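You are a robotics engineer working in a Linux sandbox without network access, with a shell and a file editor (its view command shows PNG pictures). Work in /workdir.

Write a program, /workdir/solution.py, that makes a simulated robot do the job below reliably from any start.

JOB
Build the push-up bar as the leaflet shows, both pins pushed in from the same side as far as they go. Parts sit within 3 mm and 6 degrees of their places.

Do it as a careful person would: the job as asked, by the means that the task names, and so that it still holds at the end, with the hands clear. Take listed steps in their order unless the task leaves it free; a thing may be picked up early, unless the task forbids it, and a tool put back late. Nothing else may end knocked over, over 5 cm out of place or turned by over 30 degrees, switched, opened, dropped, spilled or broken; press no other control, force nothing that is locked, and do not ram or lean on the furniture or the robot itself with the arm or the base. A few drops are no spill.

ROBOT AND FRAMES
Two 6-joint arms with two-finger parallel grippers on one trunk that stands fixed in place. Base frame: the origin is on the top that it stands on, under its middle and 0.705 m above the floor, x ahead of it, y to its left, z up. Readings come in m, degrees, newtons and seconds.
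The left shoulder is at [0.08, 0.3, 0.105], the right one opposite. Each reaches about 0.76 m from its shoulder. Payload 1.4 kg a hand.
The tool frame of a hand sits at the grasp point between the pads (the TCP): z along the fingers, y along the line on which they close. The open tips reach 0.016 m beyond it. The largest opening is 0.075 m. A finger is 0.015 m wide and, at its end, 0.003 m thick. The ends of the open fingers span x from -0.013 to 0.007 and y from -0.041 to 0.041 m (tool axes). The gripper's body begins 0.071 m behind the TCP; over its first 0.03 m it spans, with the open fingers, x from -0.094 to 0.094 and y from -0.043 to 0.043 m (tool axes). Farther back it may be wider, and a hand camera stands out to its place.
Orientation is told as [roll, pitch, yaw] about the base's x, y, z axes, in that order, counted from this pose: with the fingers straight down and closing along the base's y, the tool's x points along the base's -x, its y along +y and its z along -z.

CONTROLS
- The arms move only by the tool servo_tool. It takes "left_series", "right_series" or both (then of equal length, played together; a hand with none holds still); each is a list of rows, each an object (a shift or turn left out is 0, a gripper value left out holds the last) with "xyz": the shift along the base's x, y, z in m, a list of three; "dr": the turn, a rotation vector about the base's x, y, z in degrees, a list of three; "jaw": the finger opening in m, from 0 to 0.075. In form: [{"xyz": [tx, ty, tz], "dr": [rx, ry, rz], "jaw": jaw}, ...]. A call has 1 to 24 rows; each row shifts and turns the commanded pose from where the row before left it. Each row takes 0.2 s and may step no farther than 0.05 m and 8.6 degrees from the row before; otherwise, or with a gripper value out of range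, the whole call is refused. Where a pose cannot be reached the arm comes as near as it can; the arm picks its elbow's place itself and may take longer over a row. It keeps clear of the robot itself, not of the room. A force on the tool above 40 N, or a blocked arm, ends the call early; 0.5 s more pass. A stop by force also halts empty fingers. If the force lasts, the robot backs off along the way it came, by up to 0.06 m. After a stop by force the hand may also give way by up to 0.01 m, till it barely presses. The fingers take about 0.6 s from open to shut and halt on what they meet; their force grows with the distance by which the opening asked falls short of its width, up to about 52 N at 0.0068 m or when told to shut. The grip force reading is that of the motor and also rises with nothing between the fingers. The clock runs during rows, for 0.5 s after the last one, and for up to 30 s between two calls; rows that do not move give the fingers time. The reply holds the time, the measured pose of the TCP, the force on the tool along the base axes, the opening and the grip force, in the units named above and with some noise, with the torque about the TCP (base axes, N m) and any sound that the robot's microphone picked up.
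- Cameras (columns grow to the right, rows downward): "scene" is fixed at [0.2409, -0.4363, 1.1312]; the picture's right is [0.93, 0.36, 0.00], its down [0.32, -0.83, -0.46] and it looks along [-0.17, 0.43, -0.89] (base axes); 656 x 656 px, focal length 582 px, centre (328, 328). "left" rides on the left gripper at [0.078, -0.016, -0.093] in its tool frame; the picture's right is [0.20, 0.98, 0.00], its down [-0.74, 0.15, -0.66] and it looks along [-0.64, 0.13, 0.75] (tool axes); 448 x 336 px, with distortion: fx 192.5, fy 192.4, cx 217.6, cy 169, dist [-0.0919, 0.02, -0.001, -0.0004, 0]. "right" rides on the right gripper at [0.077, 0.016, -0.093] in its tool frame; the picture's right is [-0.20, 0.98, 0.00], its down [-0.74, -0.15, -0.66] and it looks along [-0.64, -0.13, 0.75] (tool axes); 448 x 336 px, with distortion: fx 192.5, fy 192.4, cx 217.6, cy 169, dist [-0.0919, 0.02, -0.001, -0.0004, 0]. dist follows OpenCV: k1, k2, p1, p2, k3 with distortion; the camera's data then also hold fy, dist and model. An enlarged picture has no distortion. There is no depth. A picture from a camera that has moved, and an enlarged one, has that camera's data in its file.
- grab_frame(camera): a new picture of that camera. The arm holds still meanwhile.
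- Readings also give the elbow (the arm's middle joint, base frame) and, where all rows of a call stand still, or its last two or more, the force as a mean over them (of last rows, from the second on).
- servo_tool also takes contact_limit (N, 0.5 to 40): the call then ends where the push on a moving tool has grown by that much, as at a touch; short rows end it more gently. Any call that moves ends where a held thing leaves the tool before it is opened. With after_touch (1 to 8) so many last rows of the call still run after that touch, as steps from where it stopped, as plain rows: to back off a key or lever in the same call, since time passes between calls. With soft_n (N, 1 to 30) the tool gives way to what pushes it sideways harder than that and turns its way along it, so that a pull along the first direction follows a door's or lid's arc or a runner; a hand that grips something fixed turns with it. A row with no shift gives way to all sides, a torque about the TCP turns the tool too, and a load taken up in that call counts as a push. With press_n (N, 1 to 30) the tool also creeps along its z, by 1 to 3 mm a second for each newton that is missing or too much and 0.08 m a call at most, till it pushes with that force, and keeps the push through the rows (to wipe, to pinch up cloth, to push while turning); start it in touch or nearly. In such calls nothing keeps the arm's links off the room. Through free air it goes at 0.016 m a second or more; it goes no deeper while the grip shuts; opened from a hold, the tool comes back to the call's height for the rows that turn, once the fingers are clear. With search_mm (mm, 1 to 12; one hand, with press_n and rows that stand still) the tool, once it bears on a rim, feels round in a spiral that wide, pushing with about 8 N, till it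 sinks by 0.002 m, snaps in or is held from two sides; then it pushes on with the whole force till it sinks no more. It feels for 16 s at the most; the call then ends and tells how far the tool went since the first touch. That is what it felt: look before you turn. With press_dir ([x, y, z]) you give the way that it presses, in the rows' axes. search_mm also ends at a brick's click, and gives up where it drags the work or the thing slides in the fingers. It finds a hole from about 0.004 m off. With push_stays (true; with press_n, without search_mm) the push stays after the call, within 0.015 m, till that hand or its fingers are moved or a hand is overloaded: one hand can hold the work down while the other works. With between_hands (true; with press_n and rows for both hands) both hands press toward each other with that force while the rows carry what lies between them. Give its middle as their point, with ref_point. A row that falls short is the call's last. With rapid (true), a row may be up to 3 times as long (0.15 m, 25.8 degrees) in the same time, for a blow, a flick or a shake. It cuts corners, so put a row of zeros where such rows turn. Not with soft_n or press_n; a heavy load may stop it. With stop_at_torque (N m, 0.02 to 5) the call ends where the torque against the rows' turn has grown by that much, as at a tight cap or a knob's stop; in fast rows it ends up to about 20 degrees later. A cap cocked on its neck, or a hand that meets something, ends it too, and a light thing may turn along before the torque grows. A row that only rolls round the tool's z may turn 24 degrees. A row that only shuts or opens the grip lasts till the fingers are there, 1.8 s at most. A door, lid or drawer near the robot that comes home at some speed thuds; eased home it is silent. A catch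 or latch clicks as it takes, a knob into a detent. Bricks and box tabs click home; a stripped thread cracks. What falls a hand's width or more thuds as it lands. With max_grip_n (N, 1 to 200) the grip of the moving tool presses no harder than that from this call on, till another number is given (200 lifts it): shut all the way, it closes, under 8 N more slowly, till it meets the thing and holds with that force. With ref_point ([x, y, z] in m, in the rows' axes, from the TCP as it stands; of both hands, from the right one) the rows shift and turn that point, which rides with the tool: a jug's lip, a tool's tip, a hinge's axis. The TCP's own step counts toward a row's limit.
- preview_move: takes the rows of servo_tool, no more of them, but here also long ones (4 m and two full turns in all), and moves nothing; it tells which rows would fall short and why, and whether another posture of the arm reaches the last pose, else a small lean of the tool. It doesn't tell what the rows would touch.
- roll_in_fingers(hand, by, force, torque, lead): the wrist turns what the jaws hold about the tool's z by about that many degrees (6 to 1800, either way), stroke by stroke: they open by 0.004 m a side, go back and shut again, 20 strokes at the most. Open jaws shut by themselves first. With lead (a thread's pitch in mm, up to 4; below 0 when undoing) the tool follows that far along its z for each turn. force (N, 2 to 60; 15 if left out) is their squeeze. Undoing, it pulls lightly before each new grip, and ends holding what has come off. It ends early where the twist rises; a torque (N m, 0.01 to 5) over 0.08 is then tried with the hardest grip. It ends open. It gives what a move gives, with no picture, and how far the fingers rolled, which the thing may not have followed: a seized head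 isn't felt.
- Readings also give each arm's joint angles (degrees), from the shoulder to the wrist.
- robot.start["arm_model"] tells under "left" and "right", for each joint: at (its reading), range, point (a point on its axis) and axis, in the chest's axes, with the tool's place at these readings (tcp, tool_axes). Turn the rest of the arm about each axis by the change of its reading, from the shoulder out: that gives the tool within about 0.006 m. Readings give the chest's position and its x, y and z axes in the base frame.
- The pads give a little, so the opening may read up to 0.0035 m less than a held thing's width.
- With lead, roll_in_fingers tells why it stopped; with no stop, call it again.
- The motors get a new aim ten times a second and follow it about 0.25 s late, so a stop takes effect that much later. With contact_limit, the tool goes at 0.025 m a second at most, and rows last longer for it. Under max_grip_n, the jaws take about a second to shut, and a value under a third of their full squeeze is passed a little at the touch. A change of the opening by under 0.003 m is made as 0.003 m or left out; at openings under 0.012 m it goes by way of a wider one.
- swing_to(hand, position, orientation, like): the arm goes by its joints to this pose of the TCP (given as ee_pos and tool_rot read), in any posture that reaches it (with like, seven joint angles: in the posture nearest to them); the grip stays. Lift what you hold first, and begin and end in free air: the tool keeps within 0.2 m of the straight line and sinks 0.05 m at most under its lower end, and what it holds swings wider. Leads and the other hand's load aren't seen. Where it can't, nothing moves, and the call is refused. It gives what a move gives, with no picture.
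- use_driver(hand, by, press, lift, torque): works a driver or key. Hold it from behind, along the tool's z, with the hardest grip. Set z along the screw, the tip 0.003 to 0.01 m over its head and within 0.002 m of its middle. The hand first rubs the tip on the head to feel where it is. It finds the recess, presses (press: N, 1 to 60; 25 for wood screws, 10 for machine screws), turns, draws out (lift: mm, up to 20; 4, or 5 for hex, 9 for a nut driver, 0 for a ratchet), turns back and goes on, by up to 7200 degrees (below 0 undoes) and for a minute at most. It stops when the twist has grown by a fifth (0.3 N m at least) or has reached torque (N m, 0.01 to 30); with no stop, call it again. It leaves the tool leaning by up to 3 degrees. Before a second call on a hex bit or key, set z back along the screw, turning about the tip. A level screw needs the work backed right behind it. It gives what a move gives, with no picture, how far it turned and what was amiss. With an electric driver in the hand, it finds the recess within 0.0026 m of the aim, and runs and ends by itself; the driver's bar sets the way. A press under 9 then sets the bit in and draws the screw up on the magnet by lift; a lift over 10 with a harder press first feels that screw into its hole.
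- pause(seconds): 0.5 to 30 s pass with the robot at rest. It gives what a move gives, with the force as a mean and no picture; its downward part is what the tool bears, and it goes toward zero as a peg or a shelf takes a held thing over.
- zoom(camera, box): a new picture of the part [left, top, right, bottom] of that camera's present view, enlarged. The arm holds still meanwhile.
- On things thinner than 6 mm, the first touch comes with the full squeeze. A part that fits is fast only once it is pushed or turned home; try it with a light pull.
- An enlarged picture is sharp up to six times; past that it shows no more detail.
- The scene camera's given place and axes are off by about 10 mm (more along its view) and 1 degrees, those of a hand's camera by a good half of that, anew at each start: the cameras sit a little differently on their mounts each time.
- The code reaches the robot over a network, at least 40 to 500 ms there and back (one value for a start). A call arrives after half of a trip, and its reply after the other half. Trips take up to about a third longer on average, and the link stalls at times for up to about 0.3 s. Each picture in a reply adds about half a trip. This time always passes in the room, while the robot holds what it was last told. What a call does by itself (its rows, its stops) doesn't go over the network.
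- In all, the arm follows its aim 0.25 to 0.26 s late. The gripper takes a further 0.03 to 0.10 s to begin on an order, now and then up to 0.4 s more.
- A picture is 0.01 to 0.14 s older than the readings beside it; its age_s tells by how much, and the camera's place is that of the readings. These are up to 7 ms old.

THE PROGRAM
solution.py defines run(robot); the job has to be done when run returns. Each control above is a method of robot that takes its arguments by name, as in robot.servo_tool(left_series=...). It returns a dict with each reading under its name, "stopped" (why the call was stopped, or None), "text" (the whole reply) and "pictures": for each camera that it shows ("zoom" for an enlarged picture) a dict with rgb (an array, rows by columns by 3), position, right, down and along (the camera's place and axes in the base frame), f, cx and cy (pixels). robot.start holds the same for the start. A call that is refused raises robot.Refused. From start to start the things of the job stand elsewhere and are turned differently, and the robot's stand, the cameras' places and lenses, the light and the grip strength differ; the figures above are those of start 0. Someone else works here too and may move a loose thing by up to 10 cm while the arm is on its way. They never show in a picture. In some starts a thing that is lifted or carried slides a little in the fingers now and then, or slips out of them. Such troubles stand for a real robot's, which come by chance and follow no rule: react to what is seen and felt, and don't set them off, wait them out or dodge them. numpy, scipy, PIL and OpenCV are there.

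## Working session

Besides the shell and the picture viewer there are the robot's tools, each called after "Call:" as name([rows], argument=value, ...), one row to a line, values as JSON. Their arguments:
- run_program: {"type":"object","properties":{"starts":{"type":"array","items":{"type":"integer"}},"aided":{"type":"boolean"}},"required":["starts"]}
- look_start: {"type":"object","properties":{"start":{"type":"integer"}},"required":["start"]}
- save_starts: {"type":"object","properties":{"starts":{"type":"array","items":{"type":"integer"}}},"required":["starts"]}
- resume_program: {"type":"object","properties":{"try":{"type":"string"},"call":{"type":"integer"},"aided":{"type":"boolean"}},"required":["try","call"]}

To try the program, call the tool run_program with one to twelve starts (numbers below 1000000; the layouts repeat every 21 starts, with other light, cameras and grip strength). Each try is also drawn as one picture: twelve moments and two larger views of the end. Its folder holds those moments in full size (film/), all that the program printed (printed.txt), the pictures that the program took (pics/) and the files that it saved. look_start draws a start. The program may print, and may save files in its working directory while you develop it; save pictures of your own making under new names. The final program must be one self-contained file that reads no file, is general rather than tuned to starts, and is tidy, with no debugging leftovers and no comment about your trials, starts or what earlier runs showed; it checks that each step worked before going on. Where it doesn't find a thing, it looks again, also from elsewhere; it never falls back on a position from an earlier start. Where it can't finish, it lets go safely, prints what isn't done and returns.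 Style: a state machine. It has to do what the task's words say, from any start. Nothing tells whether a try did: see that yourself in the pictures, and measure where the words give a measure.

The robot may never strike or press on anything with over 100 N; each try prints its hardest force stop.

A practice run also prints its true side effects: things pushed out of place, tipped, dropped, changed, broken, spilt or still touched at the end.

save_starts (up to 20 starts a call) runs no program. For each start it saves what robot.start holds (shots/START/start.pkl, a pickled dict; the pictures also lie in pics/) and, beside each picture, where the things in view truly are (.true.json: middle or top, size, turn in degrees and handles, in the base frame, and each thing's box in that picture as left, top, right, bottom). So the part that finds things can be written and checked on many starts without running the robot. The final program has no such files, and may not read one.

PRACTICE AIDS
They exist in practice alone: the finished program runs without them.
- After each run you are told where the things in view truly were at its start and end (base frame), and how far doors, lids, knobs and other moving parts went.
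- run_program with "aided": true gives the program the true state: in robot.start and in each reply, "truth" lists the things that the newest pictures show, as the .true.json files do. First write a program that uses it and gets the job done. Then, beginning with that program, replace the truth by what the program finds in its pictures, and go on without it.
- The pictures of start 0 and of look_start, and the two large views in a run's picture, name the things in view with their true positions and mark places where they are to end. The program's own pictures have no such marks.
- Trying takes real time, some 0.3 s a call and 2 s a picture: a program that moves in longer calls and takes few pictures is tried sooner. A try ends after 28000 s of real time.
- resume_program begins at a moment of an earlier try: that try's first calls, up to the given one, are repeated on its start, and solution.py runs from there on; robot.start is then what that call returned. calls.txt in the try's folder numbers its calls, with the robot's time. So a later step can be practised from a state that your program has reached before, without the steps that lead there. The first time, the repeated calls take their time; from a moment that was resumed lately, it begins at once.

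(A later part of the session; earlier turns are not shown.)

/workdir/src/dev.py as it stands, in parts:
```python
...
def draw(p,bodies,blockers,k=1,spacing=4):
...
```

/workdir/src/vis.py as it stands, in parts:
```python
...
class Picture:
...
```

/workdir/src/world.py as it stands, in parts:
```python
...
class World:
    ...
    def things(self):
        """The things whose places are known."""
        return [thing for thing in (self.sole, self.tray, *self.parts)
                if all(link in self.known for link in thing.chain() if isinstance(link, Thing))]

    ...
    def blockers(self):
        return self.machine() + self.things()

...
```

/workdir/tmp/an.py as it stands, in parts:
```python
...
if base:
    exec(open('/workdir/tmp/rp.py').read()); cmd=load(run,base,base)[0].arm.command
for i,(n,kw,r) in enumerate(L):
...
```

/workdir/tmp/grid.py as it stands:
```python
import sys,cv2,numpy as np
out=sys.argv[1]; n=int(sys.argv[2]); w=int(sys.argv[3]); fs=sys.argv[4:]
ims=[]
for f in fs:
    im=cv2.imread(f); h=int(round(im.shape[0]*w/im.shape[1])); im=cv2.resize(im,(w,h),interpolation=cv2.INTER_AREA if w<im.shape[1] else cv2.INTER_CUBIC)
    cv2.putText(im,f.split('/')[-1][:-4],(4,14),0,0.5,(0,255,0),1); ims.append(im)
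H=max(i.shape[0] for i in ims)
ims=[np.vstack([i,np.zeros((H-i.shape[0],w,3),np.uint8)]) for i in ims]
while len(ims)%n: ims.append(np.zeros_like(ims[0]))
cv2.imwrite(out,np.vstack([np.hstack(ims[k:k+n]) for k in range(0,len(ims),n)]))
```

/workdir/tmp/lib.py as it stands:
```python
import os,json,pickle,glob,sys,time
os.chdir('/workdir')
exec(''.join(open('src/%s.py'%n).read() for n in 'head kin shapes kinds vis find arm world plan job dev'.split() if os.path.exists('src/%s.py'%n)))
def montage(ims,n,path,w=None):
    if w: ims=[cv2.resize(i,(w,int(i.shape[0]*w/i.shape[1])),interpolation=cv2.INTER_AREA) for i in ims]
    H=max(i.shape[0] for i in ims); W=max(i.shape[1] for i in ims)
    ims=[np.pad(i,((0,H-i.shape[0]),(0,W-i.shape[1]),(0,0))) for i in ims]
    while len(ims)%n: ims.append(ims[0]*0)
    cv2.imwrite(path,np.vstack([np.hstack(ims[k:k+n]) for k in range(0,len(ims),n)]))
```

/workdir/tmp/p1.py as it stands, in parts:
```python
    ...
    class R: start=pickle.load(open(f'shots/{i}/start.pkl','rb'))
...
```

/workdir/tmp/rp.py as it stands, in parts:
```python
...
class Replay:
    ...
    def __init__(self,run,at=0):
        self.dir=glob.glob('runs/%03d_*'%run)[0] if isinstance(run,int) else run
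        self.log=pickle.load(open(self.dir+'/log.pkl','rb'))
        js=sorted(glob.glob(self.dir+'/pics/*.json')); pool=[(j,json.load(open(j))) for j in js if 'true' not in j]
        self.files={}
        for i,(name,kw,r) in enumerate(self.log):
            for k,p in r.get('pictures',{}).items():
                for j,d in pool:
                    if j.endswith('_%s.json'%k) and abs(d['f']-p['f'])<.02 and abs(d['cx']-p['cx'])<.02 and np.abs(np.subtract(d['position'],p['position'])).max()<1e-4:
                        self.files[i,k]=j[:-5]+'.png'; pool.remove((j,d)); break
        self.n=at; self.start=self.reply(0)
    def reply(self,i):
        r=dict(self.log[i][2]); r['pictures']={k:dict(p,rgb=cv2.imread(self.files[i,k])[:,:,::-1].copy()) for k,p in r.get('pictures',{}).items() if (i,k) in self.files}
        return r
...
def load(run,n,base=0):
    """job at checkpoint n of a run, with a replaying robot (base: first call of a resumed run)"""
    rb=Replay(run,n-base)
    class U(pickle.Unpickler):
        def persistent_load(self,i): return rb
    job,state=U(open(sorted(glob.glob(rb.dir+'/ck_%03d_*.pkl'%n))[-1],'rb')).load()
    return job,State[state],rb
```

```bash
cd /workdir && python - <<'EOF'
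import json,glob,numpy as np
for i in range(20):
    seen={}
    for f in glob.glob('shots/%d/**/*.true.json'%i,recursive=True):
        d=json.load(open(f)); d=d if isinstance(d,list) else d.get('things',d)
        for o in d: seen[o['name'],tuple(o['centre'])]=o
    tr=[o for o in seen.values() if o['name']=='bar tray'][0]; so=[o for o in seen.values() if o['name']=='bar sole'][0]; a=np.radians(tr['yaw']); R=np.array([[np.cos(a),np.sin(a)],[-np.sin(a),np.cos(a)]])
    print(i,'sole',so['centre'][:2],so['yaw'],'tray',tr['centre'][:2],tr['yaw'],'|',' '.join('%s%s/%s h%.2f'%(o['name'].replace('coffee ','').replace('push-up bar ',''),o['centre'][:2],(R@(np.array(o['centre'][:2])-tr['centre'][:2])).round(2),o['foot_top_z'][1]) for o in seen.values() if not any(k in o['name'] for k in('bar sole','bar tray','grip','upright','pin','drawer','crank','pad'))))
EOF
cat tmp/p1.py
```

```text
0 sole [0.178, -0.058] 48.0 tray [0.41, 0.211] 33.0 | mill[0.516, 0.502]/[0.25 0.19] h0.17 dripper[0.333, 0.626]/[0.16 0.39] h0.20 carafe[0.335, 0.623]/[0.16 0.39] h0.12 cup of beans[0.544, 0.629]/[0.34 0.28] h0.07 mug[0.662, 0.583]/[0.41 0.17] h0.09
1 sole [0.222, 0.054] 63.0 tray [0.481, 0.267] 41.0 | mill[0.587, 0.573]/[0.28 0.16] h0.17 carafe[0.406, 0.693]/[0.22 0.37] h0.12
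2 sole [0.24, 0.066] 74.0 tray [0.479, 0.27] 45.0 | mill[0.587, 0.573]/[0.29 0.14] h0.17 carafe[0.406, 0.693]/[0.25 0.35] h0.12
3 sole [0.211, -0.041] 32.0 tray [0.419, 0.197] 41.0 | mill[0.516, 0.502]/[0.27 0.17] h0.17 dripper[0.333, 0.626]/[0.22 0.38] h0.20 carafe[0.335, 0.623]/[0.22 0.38] h0.12 cup of beans[0.544, 0.629]/[0.38 0.24] h0.07 mug[0.662, 0.583]/[0.44 0.13] h0.09
4 sole [0.213, 0.004] 47.0 tray [0.493, 0.268] 38.0 | mill[0.587, 0.573]/[0.26 0.18] h0.17 dripper[0.404, 0.696]/[0.19 0.39] h0.20 carafe[0.406, 0.693]/[0.19 0.39] h0.12
5 sole [0.16, -0.044] 35.0 tray [0.409, 0.198] 50.0 | mill[0.516, 0.502]/[0.3  0.11] h0.17 carafe[0.335, 0.623]/[0.28 0.33] h0.12 cup of beans[0.544, 0.629]/[0.42 0.17] h0.07 mug[0.662, 0.583]/[0.46 0.05] h0.09
6 sole [0.183, 0.0] 45.0 tray [0.422, 0.196] 47.0 | mill[0.516, 0.502]/[0.29 0.14] h0.17 dripper[0.333, 0.626]/[0.25 0.36] h0.20 carafe[0.335, 0.623]/[0.25 0.35] h0.12 cup of beans[0.544, 0.629]/[0.4  0.21] h0.07
7 sole [0.209, -0.015] 64.0 tray [0.447, 0.236] 35.0 | dripper[0.368, 0.661]/[0.18 0.39] h0.20 carafe[0.37, 0.658]/[0.18 0.39] h0.12 mill[0.552, 0.537]/[0.26 0.19] h0.17 cup of beans[0.58, 0.665]/[0.36 0.28] h0.07
8 sole [0.253, 0.051] 22.0 tray [0.489, 0.267] 44.0 | mill[0.587, 0.573]/[0.28 0.15] h0.17 dripper[0.404, 0.696]/[0.24 0.37] h0.20 carafe[0.406, 0.693]/[0.24 0.36] h0.12
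9 sole [0.169, -0.046] 48.0 tray [0.41, 0.199] 35.0 | mill[0.516, 0.502]/[0.26 0.19] h0.17 carafe[0.335, 0.623]/[0.18 0.39] h0.12 cup of beans[0.544, 0.629]/[0.36 0.28] h0.07
10 sole [0.2, 0.026] 45.0 tray [0.474, 0.278] 48.0 | mill[0.587, 0.573]/[0.29 0.11] h0.17 carafe[0.406, 0.693]/[0.26 0.33] h0.12
11 sole [0.193, -0.008] 36.0 tray [0.445, 0.229] 42.0 | mill[0.552, 0.537]/[0.29 0.16] h0.17 dripper[0.368, 0.661]/[0.23 0.37] h0.20 carafe[0.37, 0.658]/[0.23 0.37] h0.12 cup of beans[0.58, 0.665]/[0.39 0.23] h0.07
12 sole [0.167, -0.064] 63.0 tray [0.405, 0.212] 34.0 | mill[0.516, 0.502]/[0.25 0.18] h0.17 dripper[0.333, 0.626]/[0.17 0.38] h0.20 carafe[0.335, 0.623]/[0.17 0.38] h0.12 cup of beans[0.544, 0.629]/[0.35 0.27] h0.07
13 sole [0.166, -0.083] 72.0 tray [0.412, 0.192] 26.0 | mill[0.516, 0.502]/[0.23 0.23] h0.17 dripper[0.333, 0.626]/[0.12 0.42] h0.20 cup of beans[0.544, 0.629]/[0.31 0.33] h0.07
14 sole [0.247, 0.038] 24.0 tray [0.474, 0.273] 41.0 | mill[0.587, 0.573]/[0.28 0.15] h0.17 carafe[0.406, 0.693]/[0.22 0.36] h0.12
15 sole [0.175, -0.031] 47.0 tray [0.409, 0.214] 41.0 | mill[0.516, 0.502]/[0.27 0.15] h0.17 dripper[0.333, 0.626]/[0.21 0.36] h0.20 carafe[0.335, 0.623]/[0.21 0.36] h0.12 cup of beans[0.544, 0.629]/[0.37 0.22] h0.07 mug[0.662, 0.583]/[0.43 0.11] h0.09
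16 sole [0.235, 0.0] 38.0 tray [0.444, 0.235] 45.0 | mill[0.552, 0.537]/[0.29 0.14] h0.17 carafe[0.37, 0.658]/[0.25 0.35] h0.12 cup of beans[0.58, 0.665]/[0.4  0.21] h0.07
17 sole [0.152, -0.072] 26.0 tray [0.403, 0.208] 43.0 | mill[0.516, 0.502]/[0.28 0.14] h0.17 dripper[0.333, 0.626]/[0.23 0.35] h0.20 carafe[0.335, 0.623]/[0.23 0.35] h0.12 cup of beans[0.544, 0.629]/[0.39 0.21] h0.07 mug[0.662, 0.583]/[0.45 0.1 ] h0.09
18 sole [0.151, -0.054] 30.0 tray [0.429, 0.199] 38.0 | mill[0.516, 0.502]/[0.26 0.19] h0.17 dripper[0.333, 0.626]/[0.19 0.4 ] h0.20 carafe[0.335, 0.623]/[0.19 0.39] h0.12 cup of beans[0.544, 0.629]/[0.36 0.27] h0.07
19 sole [0.218, 0.035] 32.0 tray [0.479, 0.27] 45.0 | mill[0.587, 0.573]/[0.29 0.14] h0.17 dripper[0.404, 0.696]/[0.25 0.35] h0.20 carafe[0.406, 0.693]/[0.25 0.35] h0.12
exec(open('/workdir/tmp/lib.py').read())
def setup(i,shift=(0,0)):
    class R: start=pickle.load(open(f'shots/{i}/start.pkl','rb'))
    tr={o['name']:o for o in json.load(open(f'shots/{i}/pics/000_scene.true.json'))['things']}
    j=Job(R); w=j.world
    w.sole.local=pose(np.r_[np.add(tr['bar sole']['centre'][:2],shift),.024],turn(EZ,tr['bar sole']['yaw'])); w.tray.local=pose(tr['bar tray']['centre'][:2]+[0],turn(EZ,tr['bar tray']['yaw']))
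    w.known|={w.sole,w.tray}
    j.helper.stands_at(forward('right',np.array([-60,0,90,70,90,0.]))); j.arm.stands_at(forward('left',np.array([-50,-15,90,70,90,0.])))
    beyond = Shape().solid(corners((0.17, 0.6), (0.0, 0.6), (0, 0.22))).solid(corners((0.03, 0.6), (0.2, 0.6), (0, 0.2)))
    j.keep_out=[Body('o',beyond,w.tray.pose)]
    return j
def lean(g): return round(math.degrees(math.atan2(-g.pose[2,0],-g.pose[2,2])))
if __name__=='__main__':
  print(forward('left',np.array([-50,-15,90,70,90,0.]))[:3,3],forward('right',np.array([-60,0,90,70,90,0.]))[:3,3],forward('right',np.array([-60,30,65,55,90,0.]))[:3,3])
  for i in map(int,sys.argv[1:]):
    j=setup(i); t0=time.time(); out='%2d'%i
    while True:
        try:
            if j.choose() is State.INSPECT: break
        except Setback as e: out+=' FAIL %s'%e; break
        pl=j.planner(moving=j.part); r,tw=pl.put(j.target,j.grasp); r0=pl.pick(j.part.kind,j.part.pose,j.grasp)[0]
        out+=' | %s%s %d %.1f %.1f'%(j.part.name[:3],'' if j.target is j.seat else '*',lean(j.grasp),r0,r)
        j.part.place(j.target.body.pose,j.target.body.parent)
        if j.target is j.seat: j.seat.part=j.part
    print(out,'%.0fs'%(time.time()-t0))
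```

```bash
cd /workdir && python tmp/grid.py tmp/g.jpg 5 390 $(for i in $(seq 0 19); do find shots/$i -name '*scene.png' | head -1; done); ls shots/0
```

```text
pics
start.pkl
```

View /workdir/tmp/g.jpg

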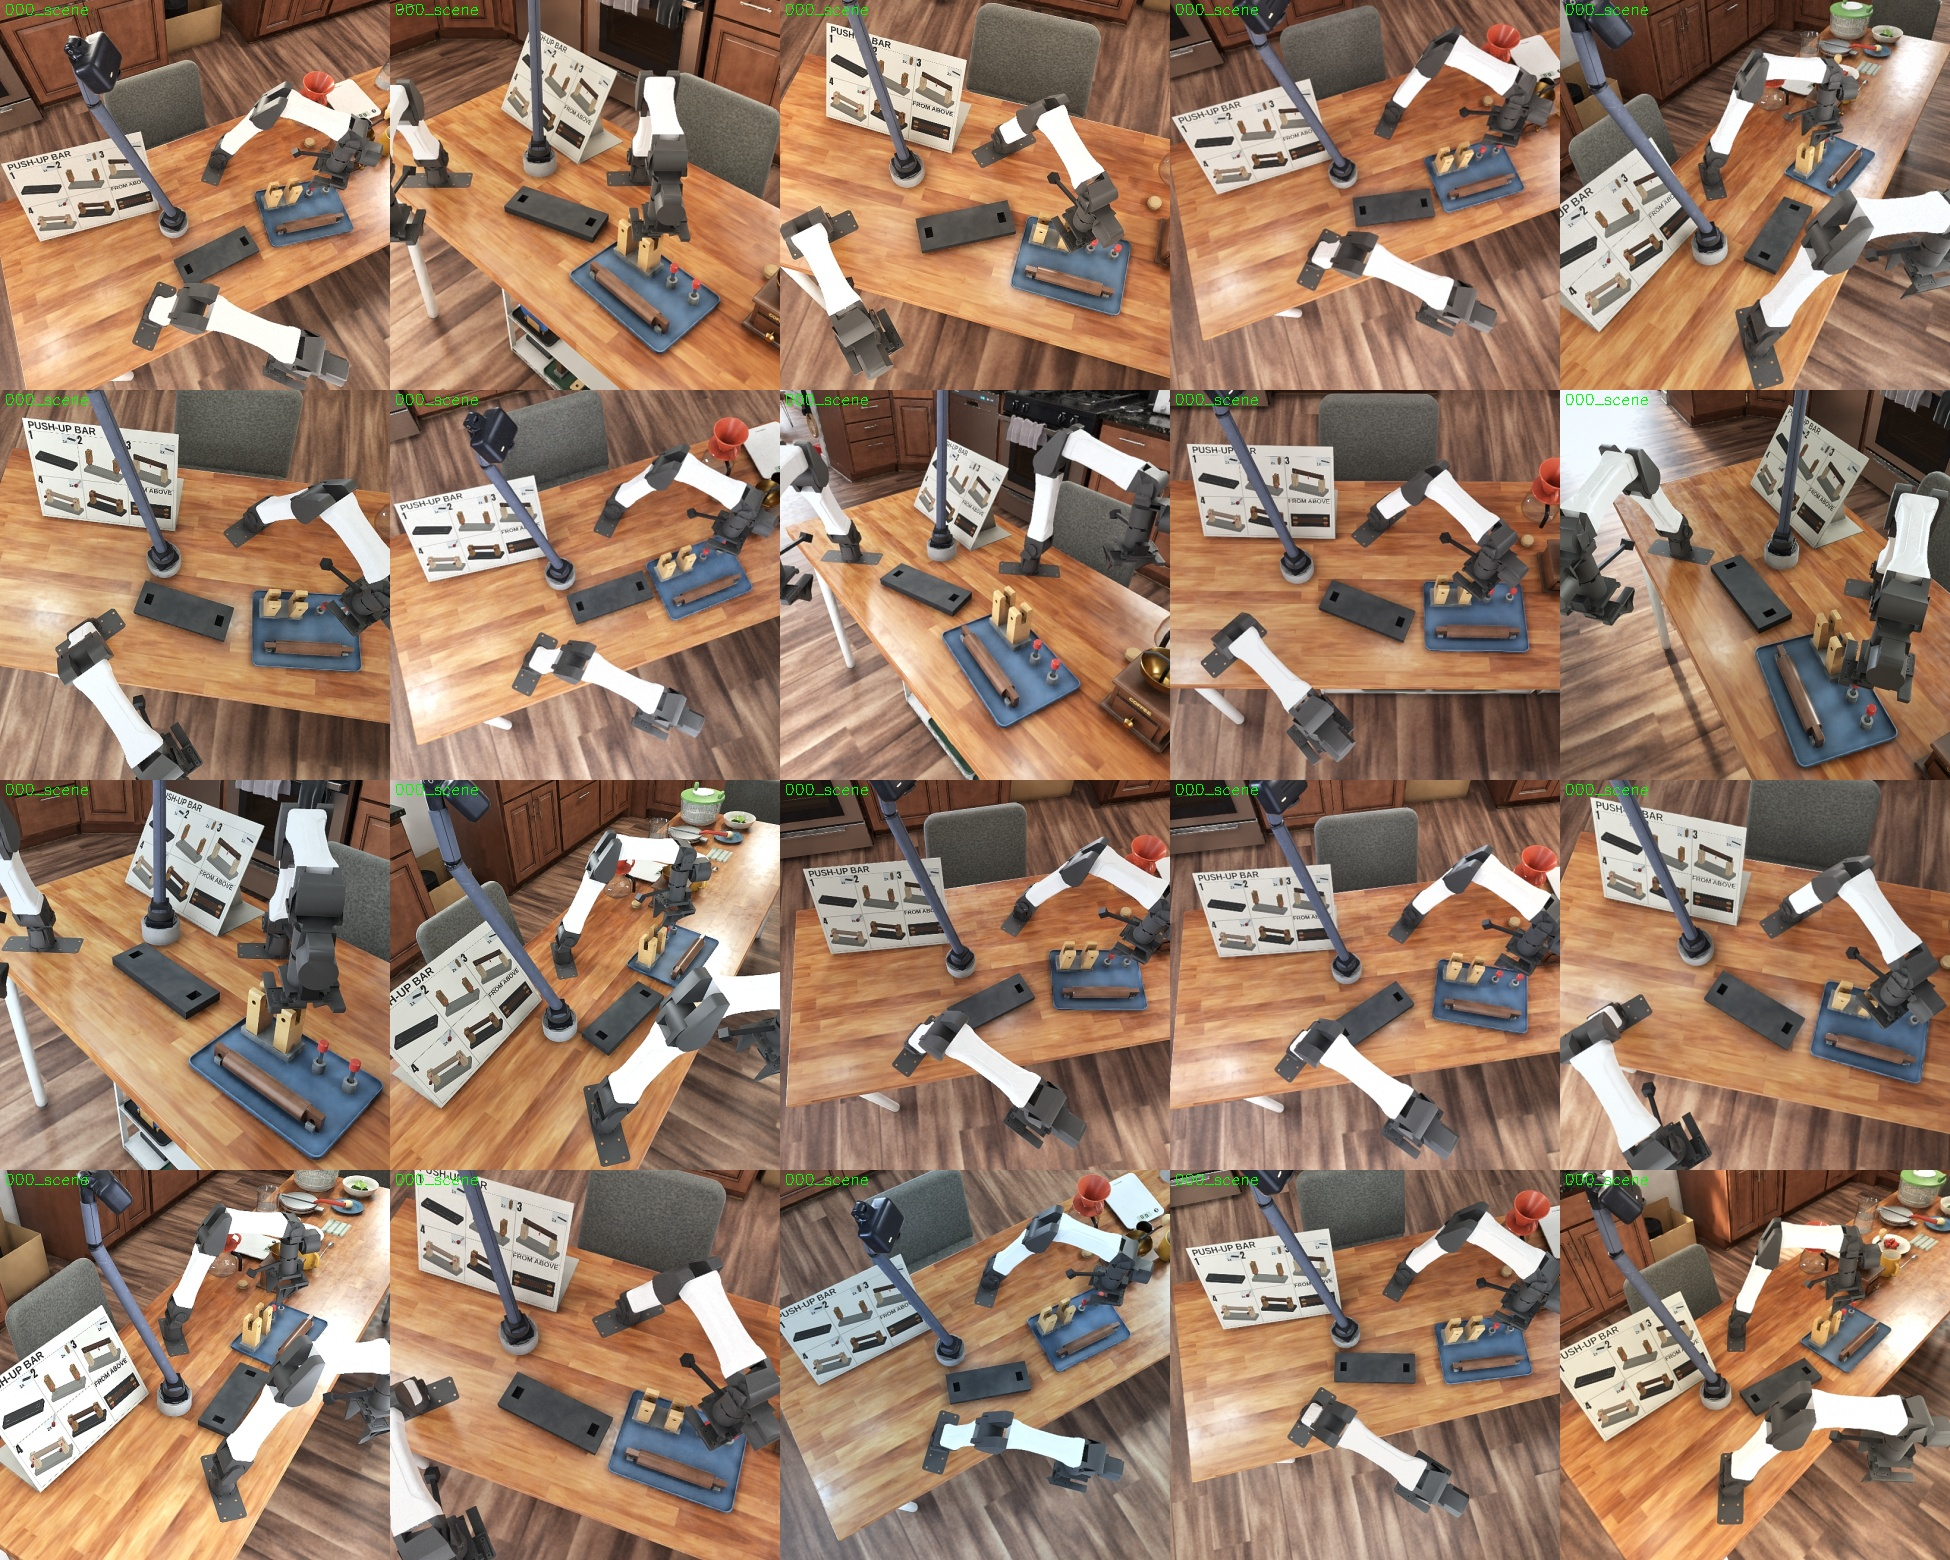

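```bash
cd /workdir && cat > tmp/d3.py <<'EOF'
exec(open('/workdir/tmp/rp.py').read())
job,state,rb=load(12,75); w=job.world
ps=[Picture(rb.reply(i)['pictures']['zoom'],w.eye) for i in (75,)]+[Picture(rb.reply(74)['pictures']['zoom'],job.arm.camera)]
im=cv2.imread(rb.files[75,'zoom'])
a=draw(ps[0],w.things(),w.blockers(),3,12)[900:1800,300:1500]; b=cv2.resize(im,None,fx=3,fy=3,interpolation=cv2.INTER_CUBIC)[900:1800,300:1500]
montage([a,b],1,'tmp/g.jpg')
EOF
python tmp/d3.py
```

```text
(no output)
```

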